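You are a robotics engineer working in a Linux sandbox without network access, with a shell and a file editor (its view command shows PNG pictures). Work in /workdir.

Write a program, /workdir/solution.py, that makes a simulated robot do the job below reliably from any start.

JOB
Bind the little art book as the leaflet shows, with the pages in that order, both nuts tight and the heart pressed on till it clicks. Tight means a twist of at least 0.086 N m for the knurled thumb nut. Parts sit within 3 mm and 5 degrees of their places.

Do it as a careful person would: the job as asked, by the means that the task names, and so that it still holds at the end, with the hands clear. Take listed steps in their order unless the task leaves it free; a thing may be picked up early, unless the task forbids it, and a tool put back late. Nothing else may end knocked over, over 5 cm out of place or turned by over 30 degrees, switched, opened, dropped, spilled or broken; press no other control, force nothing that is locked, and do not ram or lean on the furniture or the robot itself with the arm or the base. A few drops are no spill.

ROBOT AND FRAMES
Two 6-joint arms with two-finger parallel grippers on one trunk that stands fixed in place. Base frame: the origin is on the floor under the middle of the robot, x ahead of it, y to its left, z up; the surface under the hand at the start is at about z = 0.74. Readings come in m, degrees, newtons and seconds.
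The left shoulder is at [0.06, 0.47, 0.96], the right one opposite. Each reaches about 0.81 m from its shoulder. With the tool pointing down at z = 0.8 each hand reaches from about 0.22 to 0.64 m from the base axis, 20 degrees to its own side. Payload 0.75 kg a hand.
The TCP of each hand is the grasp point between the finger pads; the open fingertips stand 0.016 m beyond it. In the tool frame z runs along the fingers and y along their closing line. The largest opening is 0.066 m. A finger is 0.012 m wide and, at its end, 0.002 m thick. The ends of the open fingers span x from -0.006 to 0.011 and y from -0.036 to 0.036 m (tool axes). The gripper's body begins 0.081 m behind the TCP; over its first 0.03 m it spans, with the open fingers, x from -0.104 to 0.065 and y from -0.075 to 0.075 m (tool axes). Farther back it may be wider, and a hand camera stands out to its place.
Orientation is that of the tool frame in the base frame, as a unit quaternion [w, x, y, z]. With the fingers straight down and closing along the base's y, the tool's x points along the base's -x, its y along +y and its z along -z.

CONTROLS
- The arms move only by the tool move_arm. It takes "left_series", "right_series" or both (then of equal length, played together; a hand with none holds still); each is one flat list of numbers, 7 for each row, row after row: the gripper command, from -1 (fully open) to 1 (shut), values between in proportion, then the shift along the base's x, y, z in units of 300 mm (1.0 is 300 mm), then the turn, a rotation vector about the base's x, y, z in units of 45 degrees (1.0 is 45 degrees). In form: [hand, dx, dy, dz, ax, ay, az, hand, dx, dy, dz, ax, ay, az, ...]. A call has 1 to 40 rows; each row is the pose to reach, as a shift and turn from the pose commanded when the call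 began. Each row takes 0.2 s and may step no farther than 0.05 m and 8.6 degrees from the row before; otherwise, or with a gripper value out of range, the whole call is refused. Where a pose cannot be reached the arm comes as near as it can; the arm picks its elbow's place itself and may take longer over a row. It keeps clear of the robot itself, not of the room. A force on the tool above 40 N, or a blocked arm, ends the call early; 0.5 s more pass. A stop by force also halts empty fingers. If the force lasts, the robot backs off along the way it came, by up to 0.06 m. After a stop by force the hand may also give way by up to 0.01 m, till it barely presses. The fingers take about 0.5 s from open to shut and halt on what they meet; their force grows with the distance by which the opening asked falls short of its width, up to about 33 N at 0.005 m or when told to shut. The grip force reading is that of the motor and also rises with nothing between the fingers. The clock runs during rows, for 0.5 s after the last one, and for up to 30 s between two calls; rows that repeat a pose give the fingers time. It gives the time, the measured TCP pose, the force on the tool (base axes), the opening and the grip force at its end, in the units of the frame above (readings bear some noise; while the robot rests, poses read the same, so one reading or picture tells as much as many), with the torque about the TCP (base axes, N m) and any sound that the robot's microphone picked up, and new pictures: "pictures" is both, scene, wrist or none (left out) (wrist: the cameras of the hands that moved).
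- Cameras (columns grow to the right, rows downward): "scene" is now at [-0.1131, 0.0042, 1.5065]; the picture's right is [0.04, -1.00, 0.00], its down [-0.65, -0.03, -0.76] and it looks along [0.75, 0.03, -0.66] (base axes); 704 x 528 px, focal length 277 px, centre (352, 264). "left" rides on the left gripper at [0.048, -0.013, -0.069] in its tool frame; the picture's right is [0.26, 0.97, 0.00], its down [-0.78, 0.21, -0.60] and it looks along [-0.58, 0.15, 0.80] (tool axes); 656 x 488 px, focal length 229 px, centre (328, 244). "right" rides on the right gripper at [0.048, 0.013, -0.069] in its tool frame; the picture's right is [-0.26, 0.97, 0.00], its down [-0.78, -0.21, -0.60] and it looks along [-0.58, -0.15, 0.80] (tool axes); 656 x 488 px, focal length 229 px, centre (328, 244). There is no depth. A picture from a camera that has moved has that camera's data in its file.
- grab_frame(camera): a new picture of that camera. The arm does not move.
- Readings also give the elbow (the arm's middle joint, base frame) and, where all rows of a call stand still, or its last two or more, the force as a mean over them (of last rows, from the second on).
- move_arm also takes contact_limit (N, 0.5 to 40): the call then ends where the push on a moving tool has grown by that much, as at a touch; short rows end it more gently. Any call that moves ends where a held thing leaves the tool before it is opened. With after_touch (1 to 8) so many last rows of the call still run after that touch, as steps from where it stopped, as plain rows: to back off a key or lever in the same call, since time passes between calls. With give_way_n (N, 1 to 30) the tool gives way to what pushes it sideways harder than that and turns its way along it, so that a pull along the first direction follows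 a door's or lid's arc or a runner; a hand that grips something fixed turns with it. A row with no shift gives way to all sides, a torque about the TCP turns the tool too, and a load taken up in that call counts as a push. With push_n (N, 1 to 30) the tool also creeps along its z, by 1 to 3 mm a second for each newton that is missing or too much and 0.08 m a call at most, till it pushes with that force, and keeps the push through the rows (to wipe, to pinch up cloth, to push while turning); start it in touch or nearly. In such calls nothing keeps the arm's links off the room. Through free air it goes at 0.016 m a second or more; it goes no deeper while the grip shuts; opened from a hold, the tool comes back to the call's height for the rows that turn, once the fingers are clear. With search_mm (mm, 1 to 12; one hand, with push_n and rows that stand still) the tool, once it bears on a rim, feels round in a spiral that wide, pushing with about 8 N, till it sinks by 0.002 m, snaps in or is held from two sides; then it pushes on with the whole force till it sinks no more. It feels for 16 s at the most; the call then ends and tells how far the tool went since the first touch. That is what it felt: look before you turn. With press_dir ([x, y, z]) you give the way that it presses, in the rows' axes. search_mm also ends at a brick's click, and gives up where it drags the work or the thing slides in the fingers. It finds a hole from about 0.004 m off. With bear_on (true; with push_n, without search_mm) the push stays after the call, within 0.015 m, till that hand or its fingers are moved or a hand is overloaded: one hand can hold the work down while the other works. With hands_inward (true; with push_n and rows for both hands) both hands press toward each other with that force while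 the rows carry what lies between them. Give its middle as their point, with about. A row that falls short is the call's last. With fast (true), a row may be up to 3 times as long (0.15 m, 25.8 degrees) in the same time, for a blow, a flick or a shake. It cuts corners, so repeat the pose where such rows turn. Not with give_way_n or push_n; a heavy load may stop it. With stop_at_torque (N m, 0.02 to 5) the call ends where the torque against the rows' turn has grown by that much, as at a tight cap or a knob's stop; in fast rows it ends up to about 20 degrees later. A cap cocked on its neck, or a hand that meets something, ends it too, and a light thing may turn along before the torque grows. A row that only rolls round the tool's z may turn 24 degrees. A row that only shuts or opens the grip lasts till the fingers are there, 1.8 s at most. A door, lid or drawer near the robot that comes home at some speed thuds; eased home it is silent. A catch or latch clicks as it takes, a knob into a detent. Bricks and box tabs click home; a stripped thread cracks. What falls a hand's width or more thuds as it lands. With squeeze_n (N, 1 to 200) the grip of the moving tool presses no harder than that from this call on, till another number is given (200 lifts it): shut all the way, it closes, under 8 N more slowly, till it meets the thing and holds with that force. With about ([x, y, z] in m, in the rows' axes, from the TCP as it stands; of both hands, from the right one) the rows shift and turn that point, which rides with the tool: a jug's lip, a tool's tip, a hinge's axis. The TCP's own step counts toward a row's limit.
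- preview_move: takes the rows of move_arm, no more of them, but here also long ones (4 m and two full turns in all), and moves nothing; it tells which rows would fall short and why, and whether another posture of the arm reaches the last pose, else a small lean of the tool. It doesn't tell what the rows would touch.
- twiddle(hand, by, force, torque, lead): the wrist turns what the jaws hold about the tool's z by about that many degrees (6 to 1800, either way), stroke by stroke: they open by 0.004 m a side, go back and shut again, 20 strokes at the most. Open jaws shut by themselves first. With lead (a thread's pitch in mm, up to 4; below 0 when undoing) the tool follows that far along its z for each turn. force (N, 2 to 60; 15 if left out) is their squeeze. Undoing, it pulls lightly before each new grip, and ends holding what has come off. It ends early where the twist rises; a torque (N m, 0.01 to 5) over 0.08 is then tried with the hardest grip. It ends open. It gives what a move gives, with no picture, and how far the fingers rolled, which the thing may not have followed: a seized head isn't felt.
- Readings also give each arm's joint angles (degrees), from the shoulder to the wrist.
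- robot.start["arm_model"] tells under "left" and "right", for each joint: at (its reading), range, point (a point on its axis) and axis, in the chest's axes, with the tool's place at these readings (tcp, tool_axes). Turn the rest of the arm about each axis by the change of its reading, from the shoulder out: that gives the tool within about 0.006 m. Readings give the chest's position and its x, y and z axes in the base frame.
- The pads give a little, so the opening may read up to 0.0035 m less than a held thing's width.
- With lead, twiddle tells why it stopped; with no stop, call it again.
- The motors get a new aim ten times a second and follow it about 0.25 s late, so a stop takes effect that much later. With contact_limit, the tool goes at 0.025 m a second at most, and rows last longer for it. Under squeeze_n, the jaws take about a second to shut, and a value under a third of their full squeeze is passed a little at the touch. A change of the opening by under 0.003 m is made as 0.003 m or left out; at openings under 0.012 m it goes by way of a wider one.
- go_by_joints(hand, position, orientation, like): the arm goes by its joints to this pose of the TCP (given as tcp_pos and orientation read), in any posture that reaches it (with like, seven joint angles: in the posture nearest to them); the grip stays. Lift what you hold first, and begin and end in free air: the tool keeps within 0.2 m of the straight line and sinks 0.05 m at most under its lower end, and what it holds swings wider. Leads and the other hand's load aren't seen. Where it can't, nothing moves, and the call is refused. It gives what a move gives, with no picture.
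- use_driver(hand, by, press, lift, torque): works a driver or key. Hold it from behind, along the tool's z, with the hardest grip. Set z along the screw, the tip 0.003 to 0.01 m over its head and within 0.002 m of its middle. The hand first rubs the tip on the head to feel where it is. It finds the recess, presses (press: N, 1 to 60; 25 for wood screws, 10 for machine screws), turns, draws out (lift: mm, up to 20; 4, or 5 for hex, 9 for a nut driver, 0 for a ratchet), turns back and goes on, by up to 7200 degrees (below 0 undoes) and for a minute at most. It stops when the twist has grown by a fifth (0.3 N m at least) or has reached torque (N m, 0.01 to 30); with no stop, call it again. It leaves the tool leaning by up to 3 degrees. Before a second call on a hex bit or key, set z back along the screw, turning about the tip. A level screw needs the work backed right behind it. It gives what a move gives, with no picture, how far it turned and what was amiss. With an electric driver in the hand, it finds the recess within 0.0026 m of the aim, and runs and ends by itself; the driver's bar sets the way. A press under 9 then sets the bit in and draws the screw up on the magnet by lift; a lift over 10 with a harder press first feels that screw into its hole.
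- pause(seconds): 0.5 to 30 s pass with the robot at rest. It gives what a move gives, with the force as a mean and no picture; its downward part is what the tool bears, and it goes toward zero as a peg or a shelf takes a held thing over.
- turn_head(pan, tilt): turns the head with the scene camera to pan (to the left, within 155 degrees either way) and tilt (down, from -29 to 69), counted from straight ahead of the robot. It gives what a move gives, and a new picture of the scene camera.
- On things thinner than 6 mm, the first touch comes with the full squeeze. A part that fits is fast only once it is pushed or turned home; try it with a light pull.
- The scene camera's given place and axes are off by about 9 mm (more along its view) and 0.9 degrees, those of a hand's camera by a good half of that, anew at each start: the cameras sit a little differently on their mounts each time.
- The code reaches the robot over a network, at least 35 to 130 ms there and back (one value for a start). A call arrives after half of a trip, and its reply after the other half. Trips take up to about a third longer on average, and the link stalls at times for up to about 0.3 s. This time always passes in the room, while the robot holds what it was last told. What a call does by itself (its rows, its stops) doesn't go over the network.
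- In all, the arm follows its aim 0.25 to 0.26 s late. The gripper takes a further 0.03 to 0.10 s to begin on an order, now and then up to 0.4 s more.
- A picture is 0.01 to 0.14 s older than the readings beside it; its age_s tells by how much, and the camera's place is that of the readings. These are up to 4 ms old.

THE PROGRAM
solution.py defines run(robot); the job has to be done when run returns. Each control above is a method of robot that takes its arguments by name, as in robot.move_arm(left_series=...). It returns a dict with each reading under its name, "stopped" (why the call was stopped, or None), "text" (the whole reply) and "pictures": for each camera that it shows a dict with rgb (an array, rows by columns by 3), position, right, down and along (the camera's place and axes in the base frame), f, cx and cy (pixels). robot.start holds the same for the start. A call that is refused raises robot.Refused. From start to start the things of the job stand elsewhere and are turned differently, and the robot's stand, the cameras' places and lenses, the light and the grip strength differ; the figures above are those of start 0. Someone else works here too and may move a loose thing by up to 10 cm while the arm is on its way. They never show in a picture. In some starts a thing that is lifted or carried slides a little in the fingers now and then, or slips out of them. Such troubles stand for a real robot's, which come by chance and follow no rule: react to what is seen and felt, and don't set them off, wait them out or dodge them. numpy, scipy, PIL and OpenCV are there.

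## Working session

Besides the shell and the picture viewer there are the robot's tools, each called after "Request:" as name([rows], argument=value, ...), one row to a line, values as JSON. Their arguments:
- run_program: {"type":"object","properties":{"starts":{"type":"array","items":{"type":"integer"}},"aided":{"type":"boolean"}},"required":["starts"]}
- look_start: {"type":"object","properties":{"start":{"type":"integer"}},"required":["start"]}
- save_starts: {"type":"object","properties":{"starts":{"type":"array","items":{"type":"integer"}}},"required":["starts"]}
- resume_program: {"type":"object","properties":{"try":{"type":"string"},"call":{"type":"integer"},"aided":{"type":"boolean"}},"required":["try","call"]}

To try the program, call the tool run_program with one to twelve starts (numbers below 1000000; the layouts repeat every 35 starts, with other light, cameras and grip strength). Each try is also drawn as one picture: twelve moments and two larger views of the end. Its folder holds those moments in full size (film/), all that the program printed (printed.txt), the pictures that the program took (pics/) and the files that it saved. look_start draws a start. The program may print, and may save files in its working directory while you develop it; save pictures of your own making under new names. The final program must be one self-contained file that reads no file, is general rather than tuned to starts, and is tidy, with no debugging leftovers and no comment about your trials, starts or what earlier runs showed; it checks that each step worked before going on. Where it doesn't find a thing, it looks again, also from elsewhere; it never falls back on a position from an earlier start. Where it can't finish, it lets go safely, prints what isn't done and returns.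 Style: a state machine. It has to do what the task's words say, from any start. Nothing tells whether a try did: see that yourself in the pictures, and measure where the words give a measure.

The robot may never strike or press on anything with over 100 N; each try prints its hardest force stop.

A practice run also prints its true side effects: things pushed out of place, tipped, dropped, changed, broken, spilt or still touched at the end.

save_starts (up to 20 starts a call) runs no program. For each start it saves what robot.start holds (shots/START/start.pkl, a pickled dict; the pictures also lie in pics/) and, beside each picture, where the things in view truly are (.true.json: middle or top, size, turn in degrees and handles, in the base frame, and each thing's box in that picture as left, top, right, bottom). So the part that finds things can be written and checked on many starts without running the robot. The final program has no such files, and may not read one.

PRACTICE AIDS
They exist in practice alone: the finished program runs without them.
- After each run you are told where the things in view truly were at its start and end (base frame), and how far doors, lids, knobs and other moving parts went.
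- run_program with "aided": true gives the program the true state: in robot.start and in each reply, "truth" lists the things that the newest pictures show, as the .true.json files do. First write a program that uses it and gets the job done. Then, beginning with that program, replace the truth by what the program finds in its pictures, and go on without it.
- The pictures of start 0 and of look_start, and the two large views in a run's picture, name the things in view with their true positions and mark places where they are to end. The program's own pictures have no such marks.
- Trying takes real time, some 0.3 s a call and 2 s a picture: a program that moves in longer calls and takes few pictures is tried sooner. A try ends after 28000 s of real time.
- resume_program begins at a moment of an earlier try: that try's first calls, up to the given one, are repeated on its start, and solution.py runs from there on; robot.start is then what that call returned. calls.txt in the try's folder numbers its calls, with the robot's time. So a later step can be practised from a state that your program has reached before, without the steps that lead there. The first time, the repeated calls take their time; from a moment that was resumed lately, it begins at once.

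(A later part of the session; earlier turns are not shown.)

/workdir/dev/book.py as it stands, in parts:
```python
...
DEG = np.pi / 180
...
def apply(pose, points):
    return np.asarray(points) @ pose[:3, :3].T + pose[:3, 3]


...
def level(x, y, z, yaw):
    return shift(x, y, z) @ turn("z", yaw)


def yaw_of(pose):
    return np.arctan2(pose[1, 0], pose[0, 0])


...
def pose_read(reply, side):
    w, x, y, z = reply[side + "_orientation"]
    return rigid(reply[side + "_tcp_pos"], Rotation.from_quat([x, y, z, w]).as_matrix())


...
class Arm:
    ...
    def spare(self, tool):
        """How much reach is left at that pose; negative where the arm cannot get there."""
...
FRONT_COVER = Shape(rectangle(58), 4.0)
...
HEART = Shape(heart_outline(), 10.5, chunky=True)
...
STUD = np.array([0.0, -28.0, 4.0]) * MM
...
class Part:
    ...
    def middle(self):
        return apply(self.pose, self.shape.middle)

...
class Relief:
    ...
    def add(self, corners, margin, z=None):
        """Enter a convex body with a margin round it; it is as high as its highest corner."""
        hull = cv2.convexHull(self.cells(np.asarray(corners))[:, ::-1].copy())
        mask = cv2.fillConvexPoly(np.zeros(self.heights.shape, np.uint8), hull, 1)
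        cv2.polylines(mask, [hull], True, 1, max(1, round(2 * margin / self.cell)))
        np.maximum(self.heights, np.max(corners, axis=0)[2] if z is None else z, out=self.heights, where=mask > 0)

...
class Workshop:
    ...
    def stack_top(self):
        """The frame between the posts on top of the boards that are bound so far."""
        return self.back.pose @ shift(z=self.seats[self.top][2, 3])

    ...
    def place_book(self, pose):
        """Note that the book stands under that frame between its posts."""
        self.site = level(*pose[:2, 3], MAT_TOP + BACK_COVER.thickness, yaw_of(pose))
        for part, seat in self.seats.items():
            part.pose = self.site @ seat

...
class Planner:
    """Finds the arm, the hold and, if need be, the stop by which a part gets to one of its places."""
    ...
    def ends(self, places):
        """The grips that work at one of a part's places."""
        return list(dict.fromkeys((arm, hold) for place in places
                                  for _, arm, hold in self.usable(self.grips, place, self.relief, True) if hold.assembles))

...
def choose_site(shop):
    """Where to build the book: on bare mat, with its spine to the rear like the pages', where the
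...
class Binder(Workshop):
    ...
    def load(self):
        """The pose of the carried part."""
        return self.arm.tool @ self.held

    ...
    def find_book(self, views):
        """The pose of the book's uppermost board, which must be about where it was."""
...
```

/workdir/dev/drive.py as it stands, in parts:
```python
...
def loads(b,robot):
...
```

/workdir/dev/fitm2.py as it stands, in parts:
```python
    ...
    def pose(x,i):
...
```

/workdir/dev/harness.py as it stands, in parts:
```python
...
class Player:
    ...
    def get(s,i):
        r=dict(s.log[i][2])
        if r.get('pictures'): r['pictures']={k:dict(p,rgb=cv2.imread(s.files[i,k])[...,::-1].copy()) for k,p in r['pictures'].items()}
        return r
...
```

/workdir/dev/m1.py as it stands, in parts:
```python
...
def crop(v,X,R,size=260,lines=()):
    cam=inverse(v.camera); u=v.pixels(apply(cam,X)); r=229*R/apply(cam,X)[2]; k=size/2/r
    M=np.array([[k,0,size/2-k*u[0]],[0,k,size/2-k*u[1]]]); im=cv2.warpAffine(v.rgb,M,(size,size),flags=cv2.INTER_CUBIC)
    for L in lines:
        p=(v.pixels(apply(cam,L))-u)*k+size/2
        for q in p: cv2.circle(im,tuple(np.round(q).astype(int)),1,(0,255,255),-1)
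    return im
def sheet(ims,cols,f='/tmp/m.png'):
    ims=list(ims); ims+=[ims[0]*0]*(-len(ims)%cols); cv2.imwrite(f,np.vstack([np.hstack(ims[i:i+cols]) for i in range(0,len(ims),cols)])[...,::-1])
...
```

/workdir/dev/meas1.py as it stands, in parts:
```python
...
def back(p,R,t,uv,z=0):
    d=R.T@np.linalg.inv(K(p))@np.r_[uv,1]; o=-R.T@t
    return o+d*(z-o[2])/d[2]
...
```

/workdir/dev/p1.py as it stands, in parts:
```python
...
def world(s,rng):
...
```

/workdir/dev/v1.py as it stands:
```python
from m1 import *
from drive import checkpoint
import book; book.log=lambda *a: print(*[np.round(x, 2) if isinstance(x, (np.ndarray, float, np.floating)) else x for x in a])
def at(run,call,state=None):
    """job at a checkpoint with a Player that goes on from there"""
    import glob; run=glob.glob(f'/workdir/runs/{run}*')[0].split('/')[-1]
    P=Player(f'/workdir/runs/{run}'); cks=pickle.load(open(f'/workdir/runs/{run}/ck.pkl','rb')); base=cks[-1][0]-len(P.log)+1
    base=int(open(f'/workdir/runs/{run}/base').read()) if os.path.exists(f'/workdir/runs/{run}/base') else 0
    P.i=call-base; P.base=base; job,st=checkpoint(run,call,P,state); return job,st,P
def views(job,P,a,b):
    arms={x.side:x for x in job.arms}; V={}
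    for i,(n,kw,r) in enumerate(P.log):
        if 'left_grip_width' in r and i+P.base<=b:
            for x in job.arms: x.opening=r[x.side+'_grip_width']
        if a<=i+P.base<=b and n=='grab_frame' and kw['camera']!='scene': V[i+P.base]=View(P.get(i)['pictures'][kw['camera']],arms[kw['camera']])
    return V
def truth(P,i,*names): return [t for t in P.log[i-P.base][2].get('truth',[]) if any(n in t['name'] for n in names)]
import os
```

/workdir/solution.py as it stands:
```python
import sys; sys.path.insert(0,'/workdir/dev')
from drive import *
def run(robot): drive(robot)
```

```bash
cd /workdir; cat > dev/t2.py <<'E'
import sys; sys.path.insert(0,'/workdir/dev')
import pickle,glob,os,numpy as np
from book import pose_read
d=glob.glob(f'/workdir/runs/{sys.argv[1]}*')[0]; L=pickle.load(open(d+'/rec.pkl','rb')); base=int(open(d+'/base').read()) if os.path.exists(d+'/base') else 0
a,b=int(sys.argv[2]),int(sys.argv[3]); out=[]
for i,(n,kw,r) in enumerate(L):
    if not a<=i+base<=b or n!='move_arm': continue
    s='left' if 'left_series' in kw else 'right'
    if r[s+'_grip_width']>.025: continue
    tw=-np.dot(r[s+'_ft_torque'],pose_read(r,s)[:3,2])
    out.append(f"{r[s+'_joint angles'][6]:.0f}:{tw*100:.0f}/{r[s+'_grip_width']*1e4:.0f}")
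print(' '.join(out))
E
python3 dev/t2.py 035 1076 1146; python3 dev/t2.py 035 1458 1548; python3 - <<'E'
import pickle,numpy as np
L=pickle.load(open('/workdir/runs/035_start14/rec.pkl','rb'))
A=[];B=[]
for n,kw,r in L[830:1140]:
    if n=='move_arm' and 'left_series' in kw:
        s=np.array(kw['left_series']).reshape(-1,7)
        (A if abs(s[:,1:]).max()<1e-6 else B).append(r['right_ft_torque']+r['right_force'])
print(len(A),np.std(A,0).round(3),len(B),np.std(B,0).round(3))
E
ls runs; grep -l "pause" runs/0[23]*/calls.txt
```

```text
158:1/200 159:-8/200 159:-8/200 153:9/200 146:9/200 138:5/200 131:6/200 125:10/200 118:11/200 111:12/200 104:9/200 96:7/200 90:10/200 83:12/200 76:8/200 68:9/200 62:6/200 55:10/200 48:11/200 41:10/200 34:12/200 27:10/200 19:9/200 13:9/200 6:11/200 -1:8/200 -8:8/200 -15:15/200 -23:11/200 -29:11/200 -36:11/200 -43:7/200 -50:9/200 -57:10/200 -64:11/200 -71:8/200 -78:12/200 -85:10/200 -92:13/200 -100:6/200 -106:15/200 -113:12/200 -120:12/200 -127:13/200 -134:11/200 -141:10/200 -148:18/200 -156:13/197 -155:-6/197
-157:2/197 -157:-1/197 -157:-5/197 -151:4/197 -144:4/197 -137:5/197 -130:6/197 -123:6/197 -116:0/197 -109:6/197 -102:5/197 -95:8/197 -88:4/197 -81:3/197 -74:7/197 -67:5/197 -60:3/197 -53:-1/197 -46:5/197 -39:6/197 -32:4/197 -25:8/197 -18:7/197 -11:12/197 -4:10/197 3:6/197 10:2/197 17:8/197 24:7/197 31:4/197 38:3/197 45:9/197 52:8/197 59:7/197 66:7/197 73:9/197 80:3/197 87:7/200 94:6/200 101:9/200 108:8/200 115:12/200 122:4/200 129:10/200 136:9/200 143:9/200 150:13/200 150:-3/197 158:-8/197 158:-6/197 158:-8/197 152:14/197 145:14/197 138:16/197 131:11/197 124:12/197 124:-8/197
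25 [0.027 0.021 0.021 0.371 0.541 0.469] 270 [0.021 0.02  0.022 0.467 0.542 0.517]
002_start1
003_start0
004_start1
005_start1
006_start1
006_start2
006_start3
006_start7
007_start1
008_start1
008_start7
009_start7
010_start7
011_start7
012_start0
012_start10
012_start11
012_start14
012_start4
012_start7
013_start14
014_start0
014_start10
014_start11
014_start2
014_start4
014_start7
015_start10
015_start14
016_start14
017_start14
018_start15
019_start14
020_start14
021_start14
022_start14
023_start14
024_start14
025_start14
026_start14
027_start14
028_start14
029_start14
030_start14
031_start14
032_start14
033_start0
034_start0
035_start14
runs/029_start14/calls.txt
runs/032_start14/calls.txt
```

```bash
cd /workdir; python3 - <<'E'
import pickle,numpy as np,glob
for d in ('029','032'):
    L=pickle.load(open(glob.glob(f'/workdir/runs/{d}*')[0]+'/rec.pkl','rb'))
    A=[r['right_ft_torque']+r['right_force'] for n,kw,r in L if n=='pause']; print(d,len(A),[kw for n,kw,r in L if n=='pause'][:2],np.std(A,0).round(3))
    print([r['text'] for n,kw,r in L if n=='pause'][0][:400])
E
for r in 028 030 031 032; do echo == $r; cut -c1-330 runs/$r*/notes.txt | grep -v "  home \|examine" | tail -22; done
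```

```text
029 57 [{'seconds': 0.5}, {'seconds': 0.5}] [0.022 0.019 0.02  0.533 0.542 0.46 ]
t: 1353.3
left_tcp_pos: [0.3572, 0.1082, 0.818]
left_orientation: [0.003, 0.373, 0.928, 0.011]
left_force: [0.8, 0.9, -0.6]
left_mean force: [0.52, 0.4, 0.19]
left_ft_torque: [0.16, -0.06, -0.08]
left_grip_width: 0.02
left_gripper_force: 26.1
left_joint angles: [51.1, 33.5, 0.0, 88.6, -1.5, 58.2, 8.0]
left_elbow: [0.1949, 0.3018, 1.1772]
right_tcp_pos: [0.3015, -0.5091, 1.0334]
right_orientation: 
032 1 [{'seconds': 20}] [0. 0. 0. 0. 0. 0.]
t: 1437.8
left_tcp_pos: [0.3612, 0.1074, 0.849]
left_orientation: [-0.006, 0.959, 0.283, 0.013]
left_force: [1.3, -0.5, -1.4]
left_mean force: [0.31, -0.26, -1.44]
left_ft_torque: [-0.01, -0.01, -0.02]
left_grip_width: 0.0338
left_gripper_force: 0.1
left_joint angles: [51.0, 30.9, 0.0, 86.5, -1.8, 62.6, -95.4]
left_elbow: [0.1889, 0.3113, 1.1871]
right_tcp_pos: [0.3015, -0.5091, 1.0334]
right_orie
== 028
@ 941 TIGHTEN
  cover 113 0.89 [-1.28 -0.25 -0.81] [-0.89  1.06  0.1 ]
  nut 35 0.55 [-35.3    0.45  11.51]
    homed left 2.2 [-0.13  0.12 -0.  ] [-0.18 -0.04  0.01]
   STOPPED stopped in row 17 (left hand): the torque grew by the amount asked; the commanded pose is now the measured one []
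  rolled -116.9 stopped in row 17 (left hand): the torque grew by the amount asked; the commanded pose is now the measured one [0.11, 0.04, -0.08] [-0.3  1.6 -2.3]
@ 957 DONE
stop [356.84 108.79 820.  ] [-0.3  1.6 -2.3] -0.08 J6 41.2 lag 0.05 20.0 stopped in row 17 (left hand): the torque grew by the amount asked; the commanded pose is now the measured one ['stopped in row 17 (left hand): the torque grew by the amount asked; the commanded pose is now the measured one'] book -90.4 [356.2  73.3 800.9] 
more [359.98 106.65 819.83] [0.1 0.  7.3] 0.13 J6 39.67 lag -1.42 20.0 None [] book -90.6 [358.4  71.9 800.6] 48
more [360.11 106.35 819.64] [-1.3  2.4  9.6] 0.12 J6 36.35 lag -1.1 20.0 None [] book -91.1 [358.4  71.4 800.3] 50
more [360.1  106.14 819.64] [-0.6 -0.4  7.6] 0.03 J6 33.39 lag -1.14 20.0 None [] book -91.5 [358.3  71.5 800.5] 47
more [360.41 105.96 819.56] [ 0.7 -0.7  6.6] 0.15 J6 30.25 lag -1.0 20.0 None [] book -91.8 [358.5  70.9 800.3] 46
more [360.61 105.75 819.46] [ 0.3 -0.3  8.9] 0.1 J6 27.11 lag -0.86 20.0 None [] book -92.1 [358.5  70.8 800.6] 47
more [360.52 105.84 819.45] [-0.2 -0.1  9.5] 0.12 J6 24.44 lag -1.19 20.0 None [] book -93.3 [357.6  70.7 804.7] 41
more [360.42 105.75 819.25] [ 0.1  0.5 11.1] 0.12 J6 21.31 lag -1.06 20.0 None [] book -94.8 [356.6  70.8 804.2] 41
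more [359.81 106.04 819.35] [-1.6  0.8  8.3] 0.06 J6 18.14 lag -0.89 20.0 None [] book -96.8 [354.6  70.8 804.4] 40
more [364.28 104.29 817.77] [-5.2  4.4 20.5] 0.05 J6 15.8 lag -1.54 20.0 None [] book -97.5 [358.3  69.5 804.1] 44
more [363.78 103.1  816.99] [-3.8  5.4 21.6] 0.11 J6 12.64 lag -1.39 20.0 None [] book -98.3 [357.4  68.8 802.9] 37
more [364.29 102.41 816.99] [-2.4  3.1 19. ] 0.11 J6 9.62 lag -1.37 20.0 None [] book -98.9 [357.6  68.5 804.5] 37
more [364.6  101.92 817.1 ] [-2.1  4.4 19.7] 0.11 J6 6.43 lag -1.18 20.0 None [] book -99.3 [357.9  68.1 804.5] 40
more [365.02 101.41 817.09] [-3.9  3.4 20.9] 0.16 J6 3.7 lag -1.45 20.0 None [] book -99.7 [358.3  67.8 804.2] 39
more [365.61 101.03 817.  ] [-1.5  2.4 20.1] 0.11 J6 1.09 lag -1.84 20.0 None [] book -100.0 [358.8  67.8 804.5] 36
== 030
more 340 [366.56  91.72 816.08] [-2.9  3.4 15.2] 0.08 J6 -14.39 lag -0.68 None [] [(-109.0, 0.801), (94.0, 0.806)]
more 360 [367.39  89.94 816.19] [-3.7  3.  18.2] 0.09 J6 -34.07 lag -1.0 None [] [(-110.0, 0.801), (94.0, 0.805)]
more 380 [368.11  89.14 816.19] [-3.9  1.2 19. ] 0.08 J6 -54.16 lag -0.91 None [] [(-110.0, 0.801)]
more 400 [368.12  89.34 816.18] [-4.8  3.4 18.1] 0.12 J6 -74.2 lag -0.87 None [] [(-111.0, 0.8)]
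more 420 [368.19  91.35 816.18] [-4.3  3.7 18.9] 0.23 J6 -93.61 lag -1.46 None [] [(-111.0, 0.8)]
more 440 [368.09  92.43 815.95] [-4.3  4.4 18.6] 0.14 J6 -113.78 lag -1.29 None [] [(-112.0, 0.801), (103.0, 0.805)]
more 460 [368.83  91.55 815.87] [-3.3  3.  17.6] 0.05 J6 -134.38 lag -0.69 None [] [(-112.0, 0.8), (117.0, 0.806)]
more 480 [369.43  90.56 815.89] [-2.6  2.  18.1] 0.02 J6 -154.37 lag -0.69 None [] [(-113.0, 0.8), (116.0, 0.806)]
  cover 8 0.06 [ 4.31  7.33 -1.27] [-13.21   2.69  -4.14]
Traceback (most recent call last):
  File "/workdir/dev/drive.py", line 35, in drive
    if after: after(job)
              ~~~~~^^^^^
  File "solution.py", line 17, in after
    self.grip_nut(); show('regrip')
    ~~~~~~~~~~~~~^^
  File "/workdir/dev/book.py", line 1533, in grip_nut
    cover = self.find_cover(views)
  File "/workdir/dev/book.py", line 1494, in find_cover
    raise Setback("the book is not where it was")
book.Setback: the book is not where it was

== 031
== 032
more 152 [356.7 108.6 816.7] [ 1.  -0.7 12.3] 0.13 lag -0.46 20.0 None [] []
more 158 [356.7 108.6 816.7] [ 0.2 -0.3 12.4] 0.14 lag -0.66 20.0 None [] [-93.0, 121.0]
more 164 [356.6 108.7 816.7] [ 0.8 -1.2 10.8] 0.14 lag -0.45 20.0 None [] []
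more 170 [356.5 108.7 816.7] [ 0.6 -0.7 12.3] 0.12 lag -0.65 20.0 None [] []
more 176 [356.5 108.8 816.7] [ 1.2 -0.3 11.3] 0.14 lag -0.63 20.0 None [] [-94.0, 103.0]
more 182 [356.4 108.8 816.6] [ 1.4 -0.8 10.8] 0.12 lag -0.62 20.0 None [] []
more 188 [356.1 108.9 816.6] [-0.1 -0.8 10.7] 0.11 lag -0.56 20.0 None [] []
more 194 [356.1 109.  816.6] [-0.4 -0.2 10.9] 0.12 lag -0.76 20.0 None [] [-94.0, 85.0]
more 200 [355.8 109.3 816.5] [-1.5  0.1 10.9] 0.27 lag -0.87 20.0 None [] []
more 206 [355.9 109.4 816.5] [ 0.4  0.5 11.1] 0.2 lag -0.78 20.0 None [] []
more 212 [355.8 109.  816.4] [-0.2 -1.  11. ] 0.14 lag -0.47 20.0 None [] [-94.0, 84.0]
more 218 [355.4 108.6 816. ] [-1.2  0.8 11.9] 0.18 lag -0.84 20.0 None [] []
more 224 [355.6 109.1 816. ] [ 0.4 -0.1 12.5] 0.22 lag -0.52 19.7 None [] []
more 230 [356.  109.3 816.2] [ 0.2 -1.  13.1] 0.19 lag -0.46 19.7 None [] [-95.0, 83.0]
more 236 [356.4 109.6 816.1] [ 0.8 -0.9 14.3] 0.24 lag -0.65 19.7 None [] []
more 242 [357.  110.1 816.2] [-0.8  1.   9.6] 0.26 lag -0.57 19.7 None [] []
more 248 [357.6 110.9 816.4] [ 1.5  0.3 12.3] 0.22 lag -0.44 20.0 None [] [-96.0]
more 254 [358.9 111.  816.1] [ 0.9 -0.1 12.5] 0.16 lag -0.55 19.7 None [] []
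eased 254 [358.9 110.9 816.3] [ 0.3 -0.1 -1. ] -0.04 lag 0.29 19.7 None [] [-96.0]
open 254 [359.2 110.6 816.4] [-0.2  0.1 -1.1] 0.01 lag 0.28 33.8 None [] [-95.0]
up 254 [359.5 110.2 846. ] [-0.7  0.3 -2.7] -0.02 lag 0.03 33.8 None [] [-95.0]
later 254 [359.5 110.2 846. ] [-0.7  0.3 -2.7] -0.02 lag 0.03 33.8 None [] [-95.0]cut: 'runs/031*/notes.txt': No such file or directory
```

```bash
cd /workdir; for d in runs/006* runs/012* runs/014* runs/015*; do f=$(ls -tr $d/pics/* | head -1); echo $d $(stat -c %y $f | cut -c12-19) $(stat -c %y $(ls -tr $d/pics/* | tail -1) | cut -c12-19) $(stat -c %y $d/film.png | cut -c12-19) $(ls $d/pics | wc -l) $(stat -c %y $d/notes.txt 2>/dev/null| cut -c12-19); done; ls -la runs/035*; tail -3 runs/035*/calls.txt; df -h /workdir | tail -1; ps aux | head -20
```

```text
runs/006_start1 00:00:00 00:00:00 00:00:00 110
runs/006_start2 00:00:00 00:00:00 00:00:00 110
runs/006_start3 00:00:00 00:00:00 00:00:00 110
runs/006_start7 00:00:00 00:00:00 00:00:00 110
runs/012_start0 00:00:00 00:00:00 00:00:00 46 18:04:52
runs/012_start10 00:00:00 00:00:00 00:00:00 54 18:04:47
runs/012_start11 00:00:00 00:00:00 00:00:00 54 18:04:54
runs/012_start14 00:00:00 00:00:00 00:00:00 52 18:04:51
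runs/012_start4 00:00:00 00:00:00 00:00:00 52 18:05:01
runs/012_start7 00:00:00 00:00:00 00:00:00 56 18:04:50
runs/014_start0 00:00:00 00:00:00 00:00:00 76 18:29:15
runs/014_start10 00:00:00 00:00:00 00:00:00 76 18:29:20
runs/014_start11 00:00:00 00:00:00 00:00:00 76 18:29:15
runs/014_start2 00:00:00 00:00:00 00:00:00 76 18:29:13
runs/014_start4 00:00:00 00:00:00 00:00:00 76 18:29:11
runs/014_start7 00:00:00 00:00:00 00:00:00 76 18:29:21
runs/015_start10 00:00:00 00:00:00 00:00:00 80 18:42:56
runs/015_start14 00:00:00 00:00:00 00:00:00 80 18:42:53
total 14912
drwxr-xr-x  4 agent agent    4096 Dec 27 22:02 .
drwxr-xr-x 51 agent agent    4096 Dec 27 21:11 ..
-rw-r--r--  1 agent agent       1 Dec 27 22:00 base
-rw-r--r--  1 agent agent   35354 Jan  1  1970 calls.txt
-rw-r--r--  1 agent agent 7044776 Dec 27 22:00 ck.pkl
drwxr-xr-x  2 agent agent    4096 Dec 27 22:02 film
-rw-r--r--  1 agent agent 1105348 Jan  1  1970 film.png
-rw-r--r--  1 agent agent   37293 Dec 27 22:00 notes.txt
drwxr-xr-x  2 agent agent   16384 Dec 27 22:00 pics
-rw-r--r--  1 agent agent       0 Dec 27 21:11 printed.txt
-rw-r--r--  1 agent agent 6997636 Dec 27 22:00 rec.pkl
-rw-r--r--  1 agent agent      95 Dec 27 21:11 solution.py
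1602 2173.5 s move_arm
1603 2174.3 s move_arm
1604 2175.1 s move_arm
/dev/vda        252G  2.8G   79G   4% /
USER       PID %CPU %MEM    VSZ   RSS TTY      STAT START   TIME COMMAND
root         1  0.2  0.3  65604 13636 ?        S<Ll 16:46   0:53 /process_api --firecracker-init --addr 0.0.0.0:2024 --max-ws-buffer-size 32768 --block-local-connections --log-vsock-port 5002 --control-vsock-port 5001 --listen-vsock-port 2024 --tcp-readiness-only --auth-required
root         2  0.0  0.0      0     0 ?        S    16:46   0:00 [kthreadd]
root         3  0.0  0.0      0     0 ?        S    16:46   0:00 [pool_workqueue_release]
root         4  0.0  0.0      0     0 ?        I<   16:46   0:00 [kworker/R-rcu_gp]
root         5  0.0  0.0      0     0 ?        I<   16:46   0:00 [kworker/R-sync_wq]
root         6  0.0  0.0      0     0 ?        I<   16:46   0:00 [kworker/R-kvfree_rcu_reclaim]
root         7  0.0  0.0      0     0 ?        I<   16:46   0:00 [kworker/R-slub_flushwq]
root         8  0.0  0.0      0     0 ?        I<   16:46   0:00 [kworker/R-netns]
root        10  0.0  0.0      0     0 ?        I<   16:46   0:00 [kworker/0:0H-kblockd]
root        13  0.0  0.0      0     0 ?        I<   16:46   0:00 [kworker/R-mm_percpu_wq]
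root        14  0.0  0.0      0     0 ?        S    16:46   0:00 [ksoftirqd/0]
root        15  0.0  0.0      0     0 ?        I    16:46   0:01 [rcu_preempt]
root        16  0.0  0.0      0     0 ?        S    16:46   0:00 [rcu_exp_par_gp_kthread_worker/0]
root        17  0.0  0.0      0     0 ?        S    16:46   0:00 [rcu_exp_gp_kthread_worker]
root        18  0.0  0.0      0     0 ?        S    16:46   0:00 [migration/0]
root        19  0.0  0.0      0     0 ?        I<   16:46   0:00 [kworker/R-vmap_drain]
root        20  0.0  0.0      0     0 ?        I<   16:46   0:00 [kworker/R-vmap_drain_helpers]
root        21  0.0  0.0      0     0 ?        S    16:46   0:00 [cpuhp/0]
root        22  0.0  0.0      0     0 ?        S    16:46   0:00 [cpuhp/1]
```

```bash
cd /workdir; python3 - <<'E'
import re,collections
T={int(l.split()[0]):float(l.split()[1]) for l in open('runs/035_start14/calls.txt') if l.split()[0].isdigit()}; T[0]=0
last=(0,'SURVEY',0); agg=collections.defaultdict(lambda:[0,0,0,0])
for l in open('runs/035_start14/notes.txt'):
    if l.startswith('@'):
        _,n,s,t=l.split(); n=int(n); t=int(t)
        k=last[1]+('*' if last[0]>800 else '')
        a=agg[k]; a[0]+=1; a[1]+=n-last[0]; a[2]+=T[n]-T[last[0]]; a[3]+=t-last[2]
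        if last[1]=='TIGHTEN': print(n-last[0],round(T[n]-T[last[0]]),t-last[2],end=' | ')
        last=(n,s,t)
print()
for k,a in agg.items(): print(k,a[0],'calls',a[1],'sim',round(a[2]),'real',a[3])
E
sed -n 839,860p runs/035_start14/calls.txt | tr '\n' ';'
```

```text
26 51 58 | 19 43 56 | 19 43 60 | 66 82 187 | 66 83 213 | 67 83 193 | 70 86 203 | 20 41 45 | 20 40 46 | 66 83 246 | 71 88 235 | 66 82 215 | 64 80 228 | 26 38 60 | 
SURVEY 1 calls 78 sim 149 real 73
LOCATE 2 calls 12 sim 39 real 13
PLAN 18 calls 0 sim 0 real 10
LOOK 18 calls 101 sim 191 real 68
PICK 18 calls 210 sim 231 real 104
SET_DOWN 2 calls 25 sim 38 real 19
THREAD 15 calls 332 sim 379 real 364
SEAT 15 calls 30 sim 18 real 12
SCREW 1 calls 25 sim 36 real 61
PLAN* 18 calls 0 sim 0 real 4
TIGHTEN* 14 calls 666 sim 924 real 2045
LOOK* 4 calls 21 sim 33 real 14
PICK* 4 calls 45 sim 49 real 29
SET_DOWN* 2 calls 24 sim 36 real 30
SCREW* 1 calls 24 sim 39 real 64
PRESS* 1 calls 11 sim 13 real 6
839 1133.0 s move_arm;840 1134.2 s move_arm;841 1143.0 s move_arm;842 1150.0 s move_arm;843 1150.0 s grab_frame;844 1151.4 s move_arm;845 1151.5 s grab_frame;846 1152.7 s move_arm;847 1153.8 s move_arm;848 1155.3 s move_arm;849 1156.2 s move_arm;850 1157.0 s move_arm;851 1157.8 s move_arm;852 1158.6 s move_arm;853 1159.4 s move_arm;854 1160.6 s move_arm;855 1172.4 s move_arm;856 1173.2 s go_by_joints;857 1174.4 s move_arm;858 1175.8 s move_arm;859 1177.0 s move_arm;860 1185.8 s move_arm;
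```

```bash
cd /workdir; cat runs/032*/solution.py; head -30 runs/032*/notes.txt | cut -c1-150; cat runs/030*/notes.txt | grep -v "  home " | head -24 | cut -c1-150
```

```text
import sys; sys.path.insert(0,'/workdir/dev')
from drive import *
def after(self):
    arm=self.move.arm; tot=0
    def show(tag,pic=True):
        q=arm.ideal_joints(arm.aim)[5]; tr={}
        if pic:
            r=self.robot.grab_frame(camera='left')
            tr={t['name']:t for t in r['truth'] if t['name'] in('front cover','knurled thumb nut') and t['centre'][2]>.79}
        log(tag,tot,(arm.tool[:3,3] * 1000).round(1), arm.force, arm.twist,'lag',(q-arm.joints[5])/DEG, arm.opening*1000,arm.reply['stopped'],[l for l in arm.reply['text'].split('\n') if not l.startswith(('left','right','chest','head','t:'))],[t['yaw'] for t in tr.values()])
    arm.take_aim(); arm.set_opening(.034); arm.glide(shift(z=.03)@arm.tool)
    self.grip_nut(-1.5*MM); show('regrip')
    arm.bear_down(16,1.5*MM); show('pressed',False)
    arm.bear_down(16); show('pressed',False)
    for k in range(40):
        a=20 if k<7 else 6
        if arm.roll(a*DEG,3.1*DEG) or arm.joints[5]<-155*DEG: break
        tot+=a; show('more',k%3==0)
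        if tot>250: break
    arm.bear_down(0); show('eased'); arm.set_opening(.034); show('open'); arm.glide(shift(z=.03)@arm.tool); show('up')
    self.robot.pause(seconds=20); show('later')
def run(robot):
    drive(robot,("029_start14",957),after=after)
  cover 109 0.89 [-0.26 -0.74 -1.  ] [-1.05  1.88 -0.64]
  nut 35 0.55 [-34.89   0.07  12.27]
      home 1.5 [ -4.21  -3.27 -11.72]
      home 0.7 [-1.61 -1.01 -7.72]
      home 0.35 [-0.57 -0.83 -5.02]
      home 0.25 [-0.51 -0.11 -1.11]
      home 0.25 [-0.17 -0.   -0.51]
    homed left 2.1 [-0.17 -0.   -0.51] [-0.19 -0.13 -0.22]
regrip 0 [356.6 108.3 818.4] [ 1.3 -0.6  6.2] 0.01 lag 0.21 19.7 None [] [-93.0, -86.0]
pressed 0 [356.8 108.3 818.2] [ 0.1 -0.3 13.8] 0.01 lag -0.0 19.7 None [] []
pressed 0 [356.8 108.3 818.2] [ 1.2 -2.  13.5] 0.04 lag 0.02 19.7 None [] []
more 20 [356.9 108.5 817.1] [ 3.2 -2.6 12.4] 0.1 lag -0.57 20.0 None [] [-93.0, -101.0]
more 40 [357.  108.6 817.1] [ 1.2 -1.4 12.6] 0.09 lag -0.55 20.0 None [] []
more 60 [357.1 108.7 817. ] [-1.2  0.  11.1] 0.09 lag -0.53 20.0 None [] []
more 80 [357.  108.8 816.9] [-0.3 -0.9 10.6] 0.11 lag -0.63 20.0 None [] [-93.0, -161.0]
more 100 [357.  108.7 816.8] [ 1.1 -1.9 12.3] 0.08 lag -0.66 20.0 None [] []
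more 120 [357.  108.6 816.8] [ 1.  -1.  11.4] 0.16 lag -0.39 20.0 None [] []
more 140 [356.8 108.6 816.8] [-0.3 -0.6 10.6] 0.16 lag -0.28 20.0 None [] [-93.0, 139.0]
more 146 [356.8 108.6 816.7] [ 0.8 -0.7 11.2] 0.13 lag -0.36 20.0 None [] []
more 152 [356.7 108.6 816.7] [ 1.  -0.7 12.3] 0.13 lag -0.46 20.0 None [] []
more 158 [356.7 108.6 816.7] [ 0.2 -0.3 12.4] 0.14 lag -0.66 20.0 None [] [-93.0, 121.0]
more 164 [356.6 108.7 816.7] [ 0.8 -1.2 10.8] 0.14 lag -0.45 20.0 None [] []
more 170 [356.5 108.7 816.7] [ 0.6 -0.7 12.3] 0.12 lag -0.65 20.0 None [] []
more 176 [356.5 108.8 816.7] [ 1.2 -0.3 11.3] 0.14 lag -0.63 20.0 None [] [-94.0, 103.0]
more 182 [356.4 108.8 816.6] [ 1.4 -0.8 10.8] 0.12 lag -0.62 20.0 None [] []
more 188 [356.1 108.9 816.6] [-0.1 -0.8 10.7] 0.11 lag -0.56 20.0 None [] []
more 194 [356.1 109.  816.6] [-0.4 -0.2 10.9] 0.12 lag -0.76 20.0 None [] [-94.0, 85.0]
more 200 [355.8 109.3 816.5] [-1.5  0.1 10.9] 0.27 lag -0.87 20.0 None [] []
more 206 [355.9 109.4 816.5] [ 0.4  0.5 11.1] 0.2 lag -0.78 20.0 None [] []
more 212 [355.8 109.  816.4] [-0.2 -1.  11. ] 0.14 lag -0.47 20.0 None [] [-94.0, 84.0]
{'front cover': {'name': 'front cover', 'centre': [0.333, 0.072, 0.801], 'size': [0.11, 0.058, 0.008], 'yaw': -93.0, 'tilt': 2, 'foot_top_z': [0.795, 
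stop 0 [357.09 108.1  820.34] [ 0.2 -0.3  2.6] -0.15 J6 7.71 lag 0.05 stopped in row 21 (left hand): the torque grew by the amount asked; the commande
more 20 [361.27 104.35 816.99] [-4.4  4.5 18.1] 0.16 J6 -10.82 lag -1.42 None [] [(-94.0, 0.801), (-88.0, 0.806)]
more 40 [360.67 102.77 817.19] [-2.9  2.9 17.6] 0.15 J6 -30.48 lag -1.75 None [] [(-95.0, 0.801), (-106.0, 0.806)]
more 60 [360.48 102.17 817.01] [-3.5  3.  18.5] 0.12 J6 -50.47 lag -1.76 None [] [(-95.0, 0.801), (-125.0, 0.806)]
more 80 [359.98 102.07 816.92] [-3.4  3.5 20.1] 0.14 J6 -70.66 lag -1.58 None [] [(-96.0, 0.801), (-145.0, 0.806)]
more 100 [359.78 102.07 816.9 ] [-3.7  2.3 18.4] 0.15 J6 -90.53 lag -1.71 None [] [(-96.0, 0.801), (-165.0, 0.806)]
more 120 [360.17 102.38 816.7 ] [-2.9  3.1 17.7] 0.15 J6 -110.58 lag -1.66 None [] [(-97.0, 0.801)]
more 140 [360.98 102.79 816.39] [-3.2  4.1 17.7] 0.14 J6 -130.5 lag -1.74 None [] [(-97.0, 0.801)]
more 160 [362.43 103.11 816.3 ] [-2.   2.9 16.5] 0.13 J6 -150.89 lag -1.35 None [] [(-98.0, 0.801)]
  cover 117 0.87 [-0.64  0.51 -1.2 ] [-0.82  1.71 -0.2 ]
  nut 36 0.56 [-35.22  -0.06  11.56]
    homed left 2.3 [ 0.56 -0.12 -0.24] [-0.01 -0.07 -0.05]
regrip 160 [365.45 101.75 821.44] [ 1.8 -0.5  4.8] -0.04 J6 158.22 lag 0.47 None [] [(-98.0, 0.801), (135.0, 0.806)]
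more 180 [366.42  99.16 816.97] [-2.1  4.8 17.7] 0.08 J6 139.12 lag -0.42 None [] [(-98.0, 0.801), (128.0, 0.806)]
more 200 [366.31  98.17 816.89] [-2.9  4.6 17.4] 0.15 J6 119.03 lag -0.34 None [] [(-99.0, 0.8), (108.0, 0.805)]
more 220 [366.12  97.98 816.8 ] [-3.2  3.9 18.3] 0.15 J6 99.05 lag -0.35 None [] [(-99.0, 0.8), (88.0, 0.805)]
more 240 [365.11  97.16 816.7 ] [-5.1  2.6 19.7] 0.29 J6 79.51 lag -0.82 None [] [(-100.0, 0.8), (78.0, 0.805)]
more 260 [362.91  97.02 816.42] [-5.7  6.3 19.5] 0.14 J6 59.14 lag -0.45 None [] [(-101.0, 0.8), (77.0, 0.805)]
more 280 [364.32  97.94 816.61] [-3.5  2.6 17.2] 0.25 J6 39.3 lag -0.6 None [] [(-103.0, 0.8), (74.0, 0.805)]
   STOPPED stopped in row 6 (left hand): the held thing left the tool; the commanded pose is now the measured one []
more 300 [364.71  98.44 816.98] [-0.7  1.6  2.7] -0.08 J6 24.85 lag 0.08 stopped in row 6 (left hand): the held thing left the tool; the commanded pos
more 320 [366.37  94.47 815.95] [-5.6  6.1 20.8] 0.14 J6 5.87 lag -0.94 None [] [(-109.0, 0.801), (90.0, 0.805)]
more 340 [366.56  91.72 816.08] [-2.9  3.4 15.2] 0.08 J6 -14.39 lag -0.68 None [] [(-109.0, 0.801), (94.0, 0.806)]
```

```bash
cd /workdir/dev; cat > /tmp/a.py <<'E'
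from v1 import *
job,st,P=at('035',1604)
print('load',job.load[:3,3]*1000,yaw_of(job.load)/DEG,'mid',apply(job.load,HEART.middle)*1000,HEART.middle*1000,HEART.size*1000)
print('front',job.front.pose[:3,3]*1000,job.front.middle*1000,yaw_of(job.front.pose)/DEG)
print('held',job.held)
V=views(job,P,1540,1604); print(list(V))
ims=[]
for i,v in V.items():
    cv2.imwrite(f'/tmp/v{i}.png',v.rgb[...,::-1])
v=V[max(V)]
cv2.imwrite('/tmp/m.png',cv2.resize(v.rgb[100:420,120:540,::-1],None,fx=2.5,fy=2.5,interpolation=cv2.INTER_CUBIC))
E
PYTHONPATH=. python3 /tmp/a.py; grep -n "in hand\|homed\|seen" ../runs/035*/notes.txt | tail -8; ls ../runs/035*/film
```

```text
880:  seen [-0.78  0.39  0.63] [-2.06 -7.65  0.69]
887:    homed left 2.6 [ 0.59 -0.17  0.58] [ 0.18 -0.26 -0.22]
892:  in hand 11 0.61 [ 0.13 -0.42 -0.83] [ 2.22  3.61 -1.17]
898:    homed left 1.5 [ 0.25  1.04 -0.41] [ 0.09 -0.12  0.21]
904:  seen [-0.01  0.97 -0.4 ] [ 2.9  -1.48  1.35]
911:    homed left 1.8 [-0.21 -0.67 -0.01] [ 0.    0.1  -0.18]
916:  in hand 19 0.83 [ 0.6  -0.03 -0.74] [0.66 3.37 0.2 ]
923:    homed left 3.0 [-0.01  0.18 -0.03] [-0.07  0.21 -0.2 ]
00_0s.png
01_53s.png
02_106s.png
03_189s.png
04_301s.png
05_471s.png
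06_763s.png
07_944s.png
08_1172s.png
09_1444s.png
10_1777s.png
11_2175s.pngTraceback (most recent call last):
  File "/tmp/a.py", line 1, in <module>
    from v1 import *
  File "/workdir/dev/v1.py", line 1, in <module>
    from m1 import *
  File "/workdir/dev/m1.py", line 2, in <module>
    from book import *
  File "/workdir/dev/book.py", line 9, in <module>
    import cv2
ModuleNotFoundError: No module named 'cv2'
```

View /tmp/m.png

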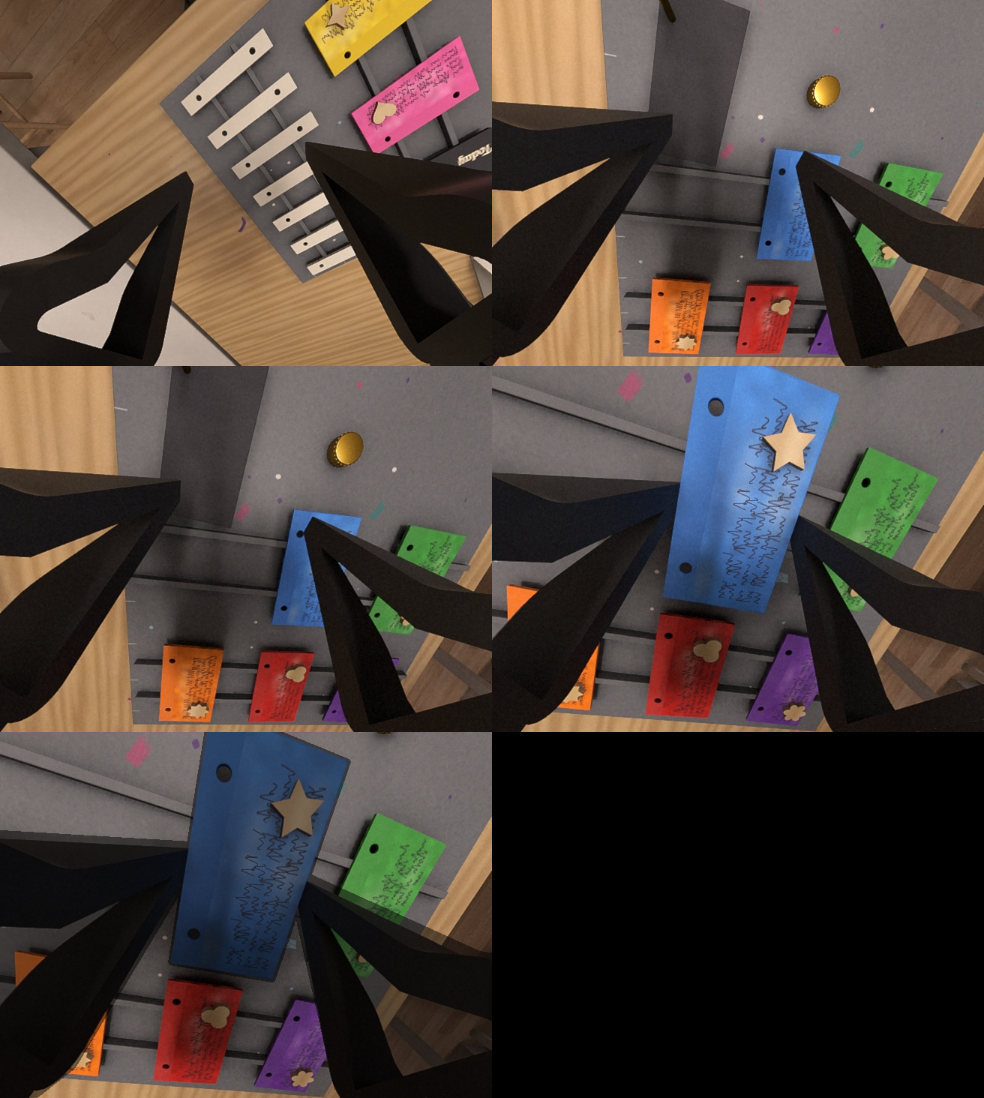

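```bash
cd /workdir/dev; cp /tmp/a.py a_.py; python3 a_.py
```

```text
load [306.32  33.59 811.92] -110.80202845038174 mid [304.07  34.45 811.92] [ 0.   -2.41  0.  ] [29.66 27.06]
front [333.02  23.89 801.5 ] [314.35  31.04 801.5 ] -110.94530727372039
held [[-0.   -1.   -0.06  0.01]
 [-1.    0.    0.01  0.  ]
 [-0.01  0.06 -1.    0.01]
 [ 0.    0.    0.    1.  ]]
[1551, 1553, 1566, 1580, 1582, 1595][ WARN:0@0.390] global loadsave.cpp:1063 imwrite_ Unsupported depth image for selected encoder is fallbacked to CV_8U.
```

View /tmp/m.png

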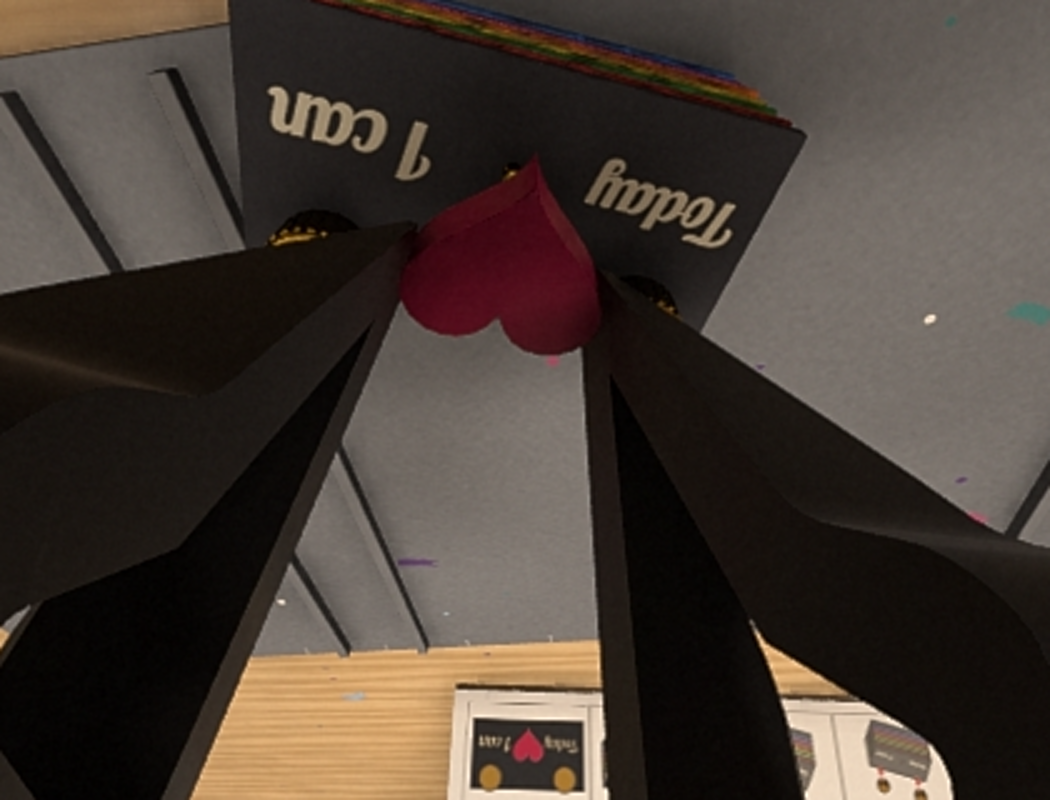

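```bash
cd /workdir
cd dev; cat > a_.py <<'E'
from p1 import *
import book; book.log=lambda *a:None
w=world(0,np.random.default_rng(0))
print(w.mat[:3,3],yaw_of(w.mat)/DEG,w.mat_size,w.tracks,[a.shoulder for a in w.arms])
for p in w.parts: print(p.name,(p.middle*1000).round(),round(yaw_of(p.pose)/DEG))
t=time.time(); site=choose_site(w); print(site[:3,3],time.time()-t)
w.place_book(site)
for p in w.spacers+w.pages+[w.front]:
    P=Planner(w,p); places=[w.stack_top@level(0,0,.007,k*np.pi) for k in range(p.shape.symmetry)]
    print(p.name,len(P.starts),set(a.side for c,a,h in P.starts),len(P.ends(places)),set(a.side for a,h in P.ends(places)), max(a.spare(pl@h.tool) for a,h in P.grips for pl in places if h.assembles and a.side=='left'))
E
timeout 300 python3 a_.py
```

```text
[0.5359606  0.09828046 0.746     ] -89.00000000000001 [0.76  0.304] [np.float64(-0.31999999999999995), np.float64(-0.17500000000000004), np.float64(0.17500000000000004), np.float64(0.32)] [array([0.06, 0.47, 0.96]), array([ 0.06, -0.47,  0.96])]
blue page [530. 273. 756.] -89
purple page [427. 416. 756.] -89
pink page [536. -77. 756.] -89
orange page [627. 420. 756.] -89
yellow page [436. -78. 756.] -89
green page [430. 271. 756.] -89
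red page [527. 418. 756.] -89
spacer [ 404. -224.  757.] 91
spacer [ 450. -223.  757.] 91
spacer [ 496. -222.  757.] 91
spacer [ 542. -222.  757.] 91
spacer [ 588. -221.  757.] 91
spacer [ 634. -220.  757.] 91
spacer [ 680. -219.  757.] 91
back cover [631. 186. 752.] -95
front cover [636. -75. 757.] -89
nut [575.  51. 758.] -168
nut [387. 161. 758.] 151
heart [631.  -3. 756.] 131
[0.4682029  0.14110445 0.752     ] 1.3677716255187988
spacer 72 {'right'} 42 {'left'} 0.12006856306867192
spacer 72 {'right'} 42 {'left'} 0.12006856306867192
spacer 70 {'right'} 42 {'left'} 0.12006856306867192
spacer 58 {'right'} 42 {'left'} 0.12006856306867192
spacer 40 {'right'} 42 {'left'} 0.12006856306867192
spacer 0 set() 42 {'left'} 0.12006856306867192
spacer 0 set() 42 {'left'} 0.12006856306867192
blue page 60 {'left'} 36 {'left'} 0.12154681726851738
purple page 72 {'left'} 36 {'left'} 0.12154681726851738
pink page 24 {'right'} 36 {'left'} 0.12154681726851738
orange page 60 {'left'} 36 {'left'} 0.12154681726851738
yellow page 64 {'right', 'left'} 36 {'left'} 0.12154681726851738
green page 60 {'left'} 36 {'left'} 0.12154681726851738
red page 72 {'left'} 36 {'left'} 0.12154681726851738
front cover 0 set() 35 {'left'} 0.12097728388456284
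```

```bash
cd /workdir/dev; cat > a_.py <<'E'
from v1 import *
import book; book.log=lambda *a:None
cks=pickle.load(open('/workdir/runs/035_start14/ck.pkl','rb')); L=pickle.load(open('/workdir/runs/035_start14/rec.pkl','rb'))
from drive import loads
done=set()
for n,s,b in cks:
    if s!='PLAN' or n in done or n<100: continue
    done.add(n); job,_=loads(b,None)
    for i in range(n,0,-1):
        c=[t for t in L[i][2].get('truth',[]) if 'back cover' in t['name'] or 'front cover' in t['name'] and t['centre'][2]>.79]
        if L[i][0]=='grab_frame' and c: break
    print(n,job.arm.side[0],((job.back.middle[:2]-c[0]['centre'][:2])*1000).round(1),round(yaw_of(job.back.pose)/DEG-c[0]['yaw'],1),end=' | ')
job,st,P=at('035',1593); V=views(job,P,1500,1604); v=V[1595]
ims=[]
for g in (job.front.pose,):
    p=job.find_book([v])
    ims.append(crop(v,job.front.middle,.075,600,[apply(g,FRONT_COVER.points)])); ims.append(crop(v,job.front.middle,.075,600,[apply(p,FRONT_COVER.points),apply(p,STUD)[None]]))
sheet(ims,2)
E
python3 a_.py
```

```text
114 l [0.8 2.2] 0.1 | 149 l [1.  2.4] -0.0 | 191 l [0.8 2.4] 0.3 | 231 r [0.8 2.7] 0.1 | 268 l [0.1 2.1] 0.0 | 319 r [0.5 2.6] -0.3 | 359 r [0.6 2.8] -0.5 | 396 r [0.7 2.2] -0.5 | 432 l [0.3 2.4] -0.3 | 479 r [0.7 2.3] 0.1 | 523 r [0.5 2.6] -1.0 | 567 r [0.4 2.8] 0.6 | 611 l [0.7 1.6] 0.2 | 648 r [1.  2.1] 0.7 | 682 l [0.6 1.7] 0.2 | 726 r [0.5 2.8] -0.2 | 771 r [0.7 3.2] -0.2 | 813 l [ 3.6 -2.3] -2.0 | 839 l [0.2 2.6] -0.4 | 858 l [0.4 3.1] 0.4 | 877 l [-0.6  2. ] 0.5 | 943 l [-0.5  1.6] 0.2 | 1009 l [-0.1  2. ] -0.5 | 1076 l [-0.7  1.9] -0.2 | 1146 l [-1.1  1.4] 0.2 | 1174 l [ 1.9 -0.6] 1.2 | 1215 r [2.5 3.7] -0.4 | 1235 r [-1.1  2. ] -0.3 | 1255 r [-0.9  2. ] -0.7 | 1321 r [-1.3  2.5] -0.4 | 1392 r [-0.3  2.4] -0.7 | 1458 r [-0.8  3.6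] -1.3 | 1522 r [-0.5  3.2] -1.3 | 1548 l [-0.4  3.3] -0.8 | 1577 l [2.6 2.3] -2.8 | [ WARN:0@0.655] global loadsave.cpp:1063 imwrite_ Unsupported depth image for selected encoder is fallbacked to CV_8U.
```

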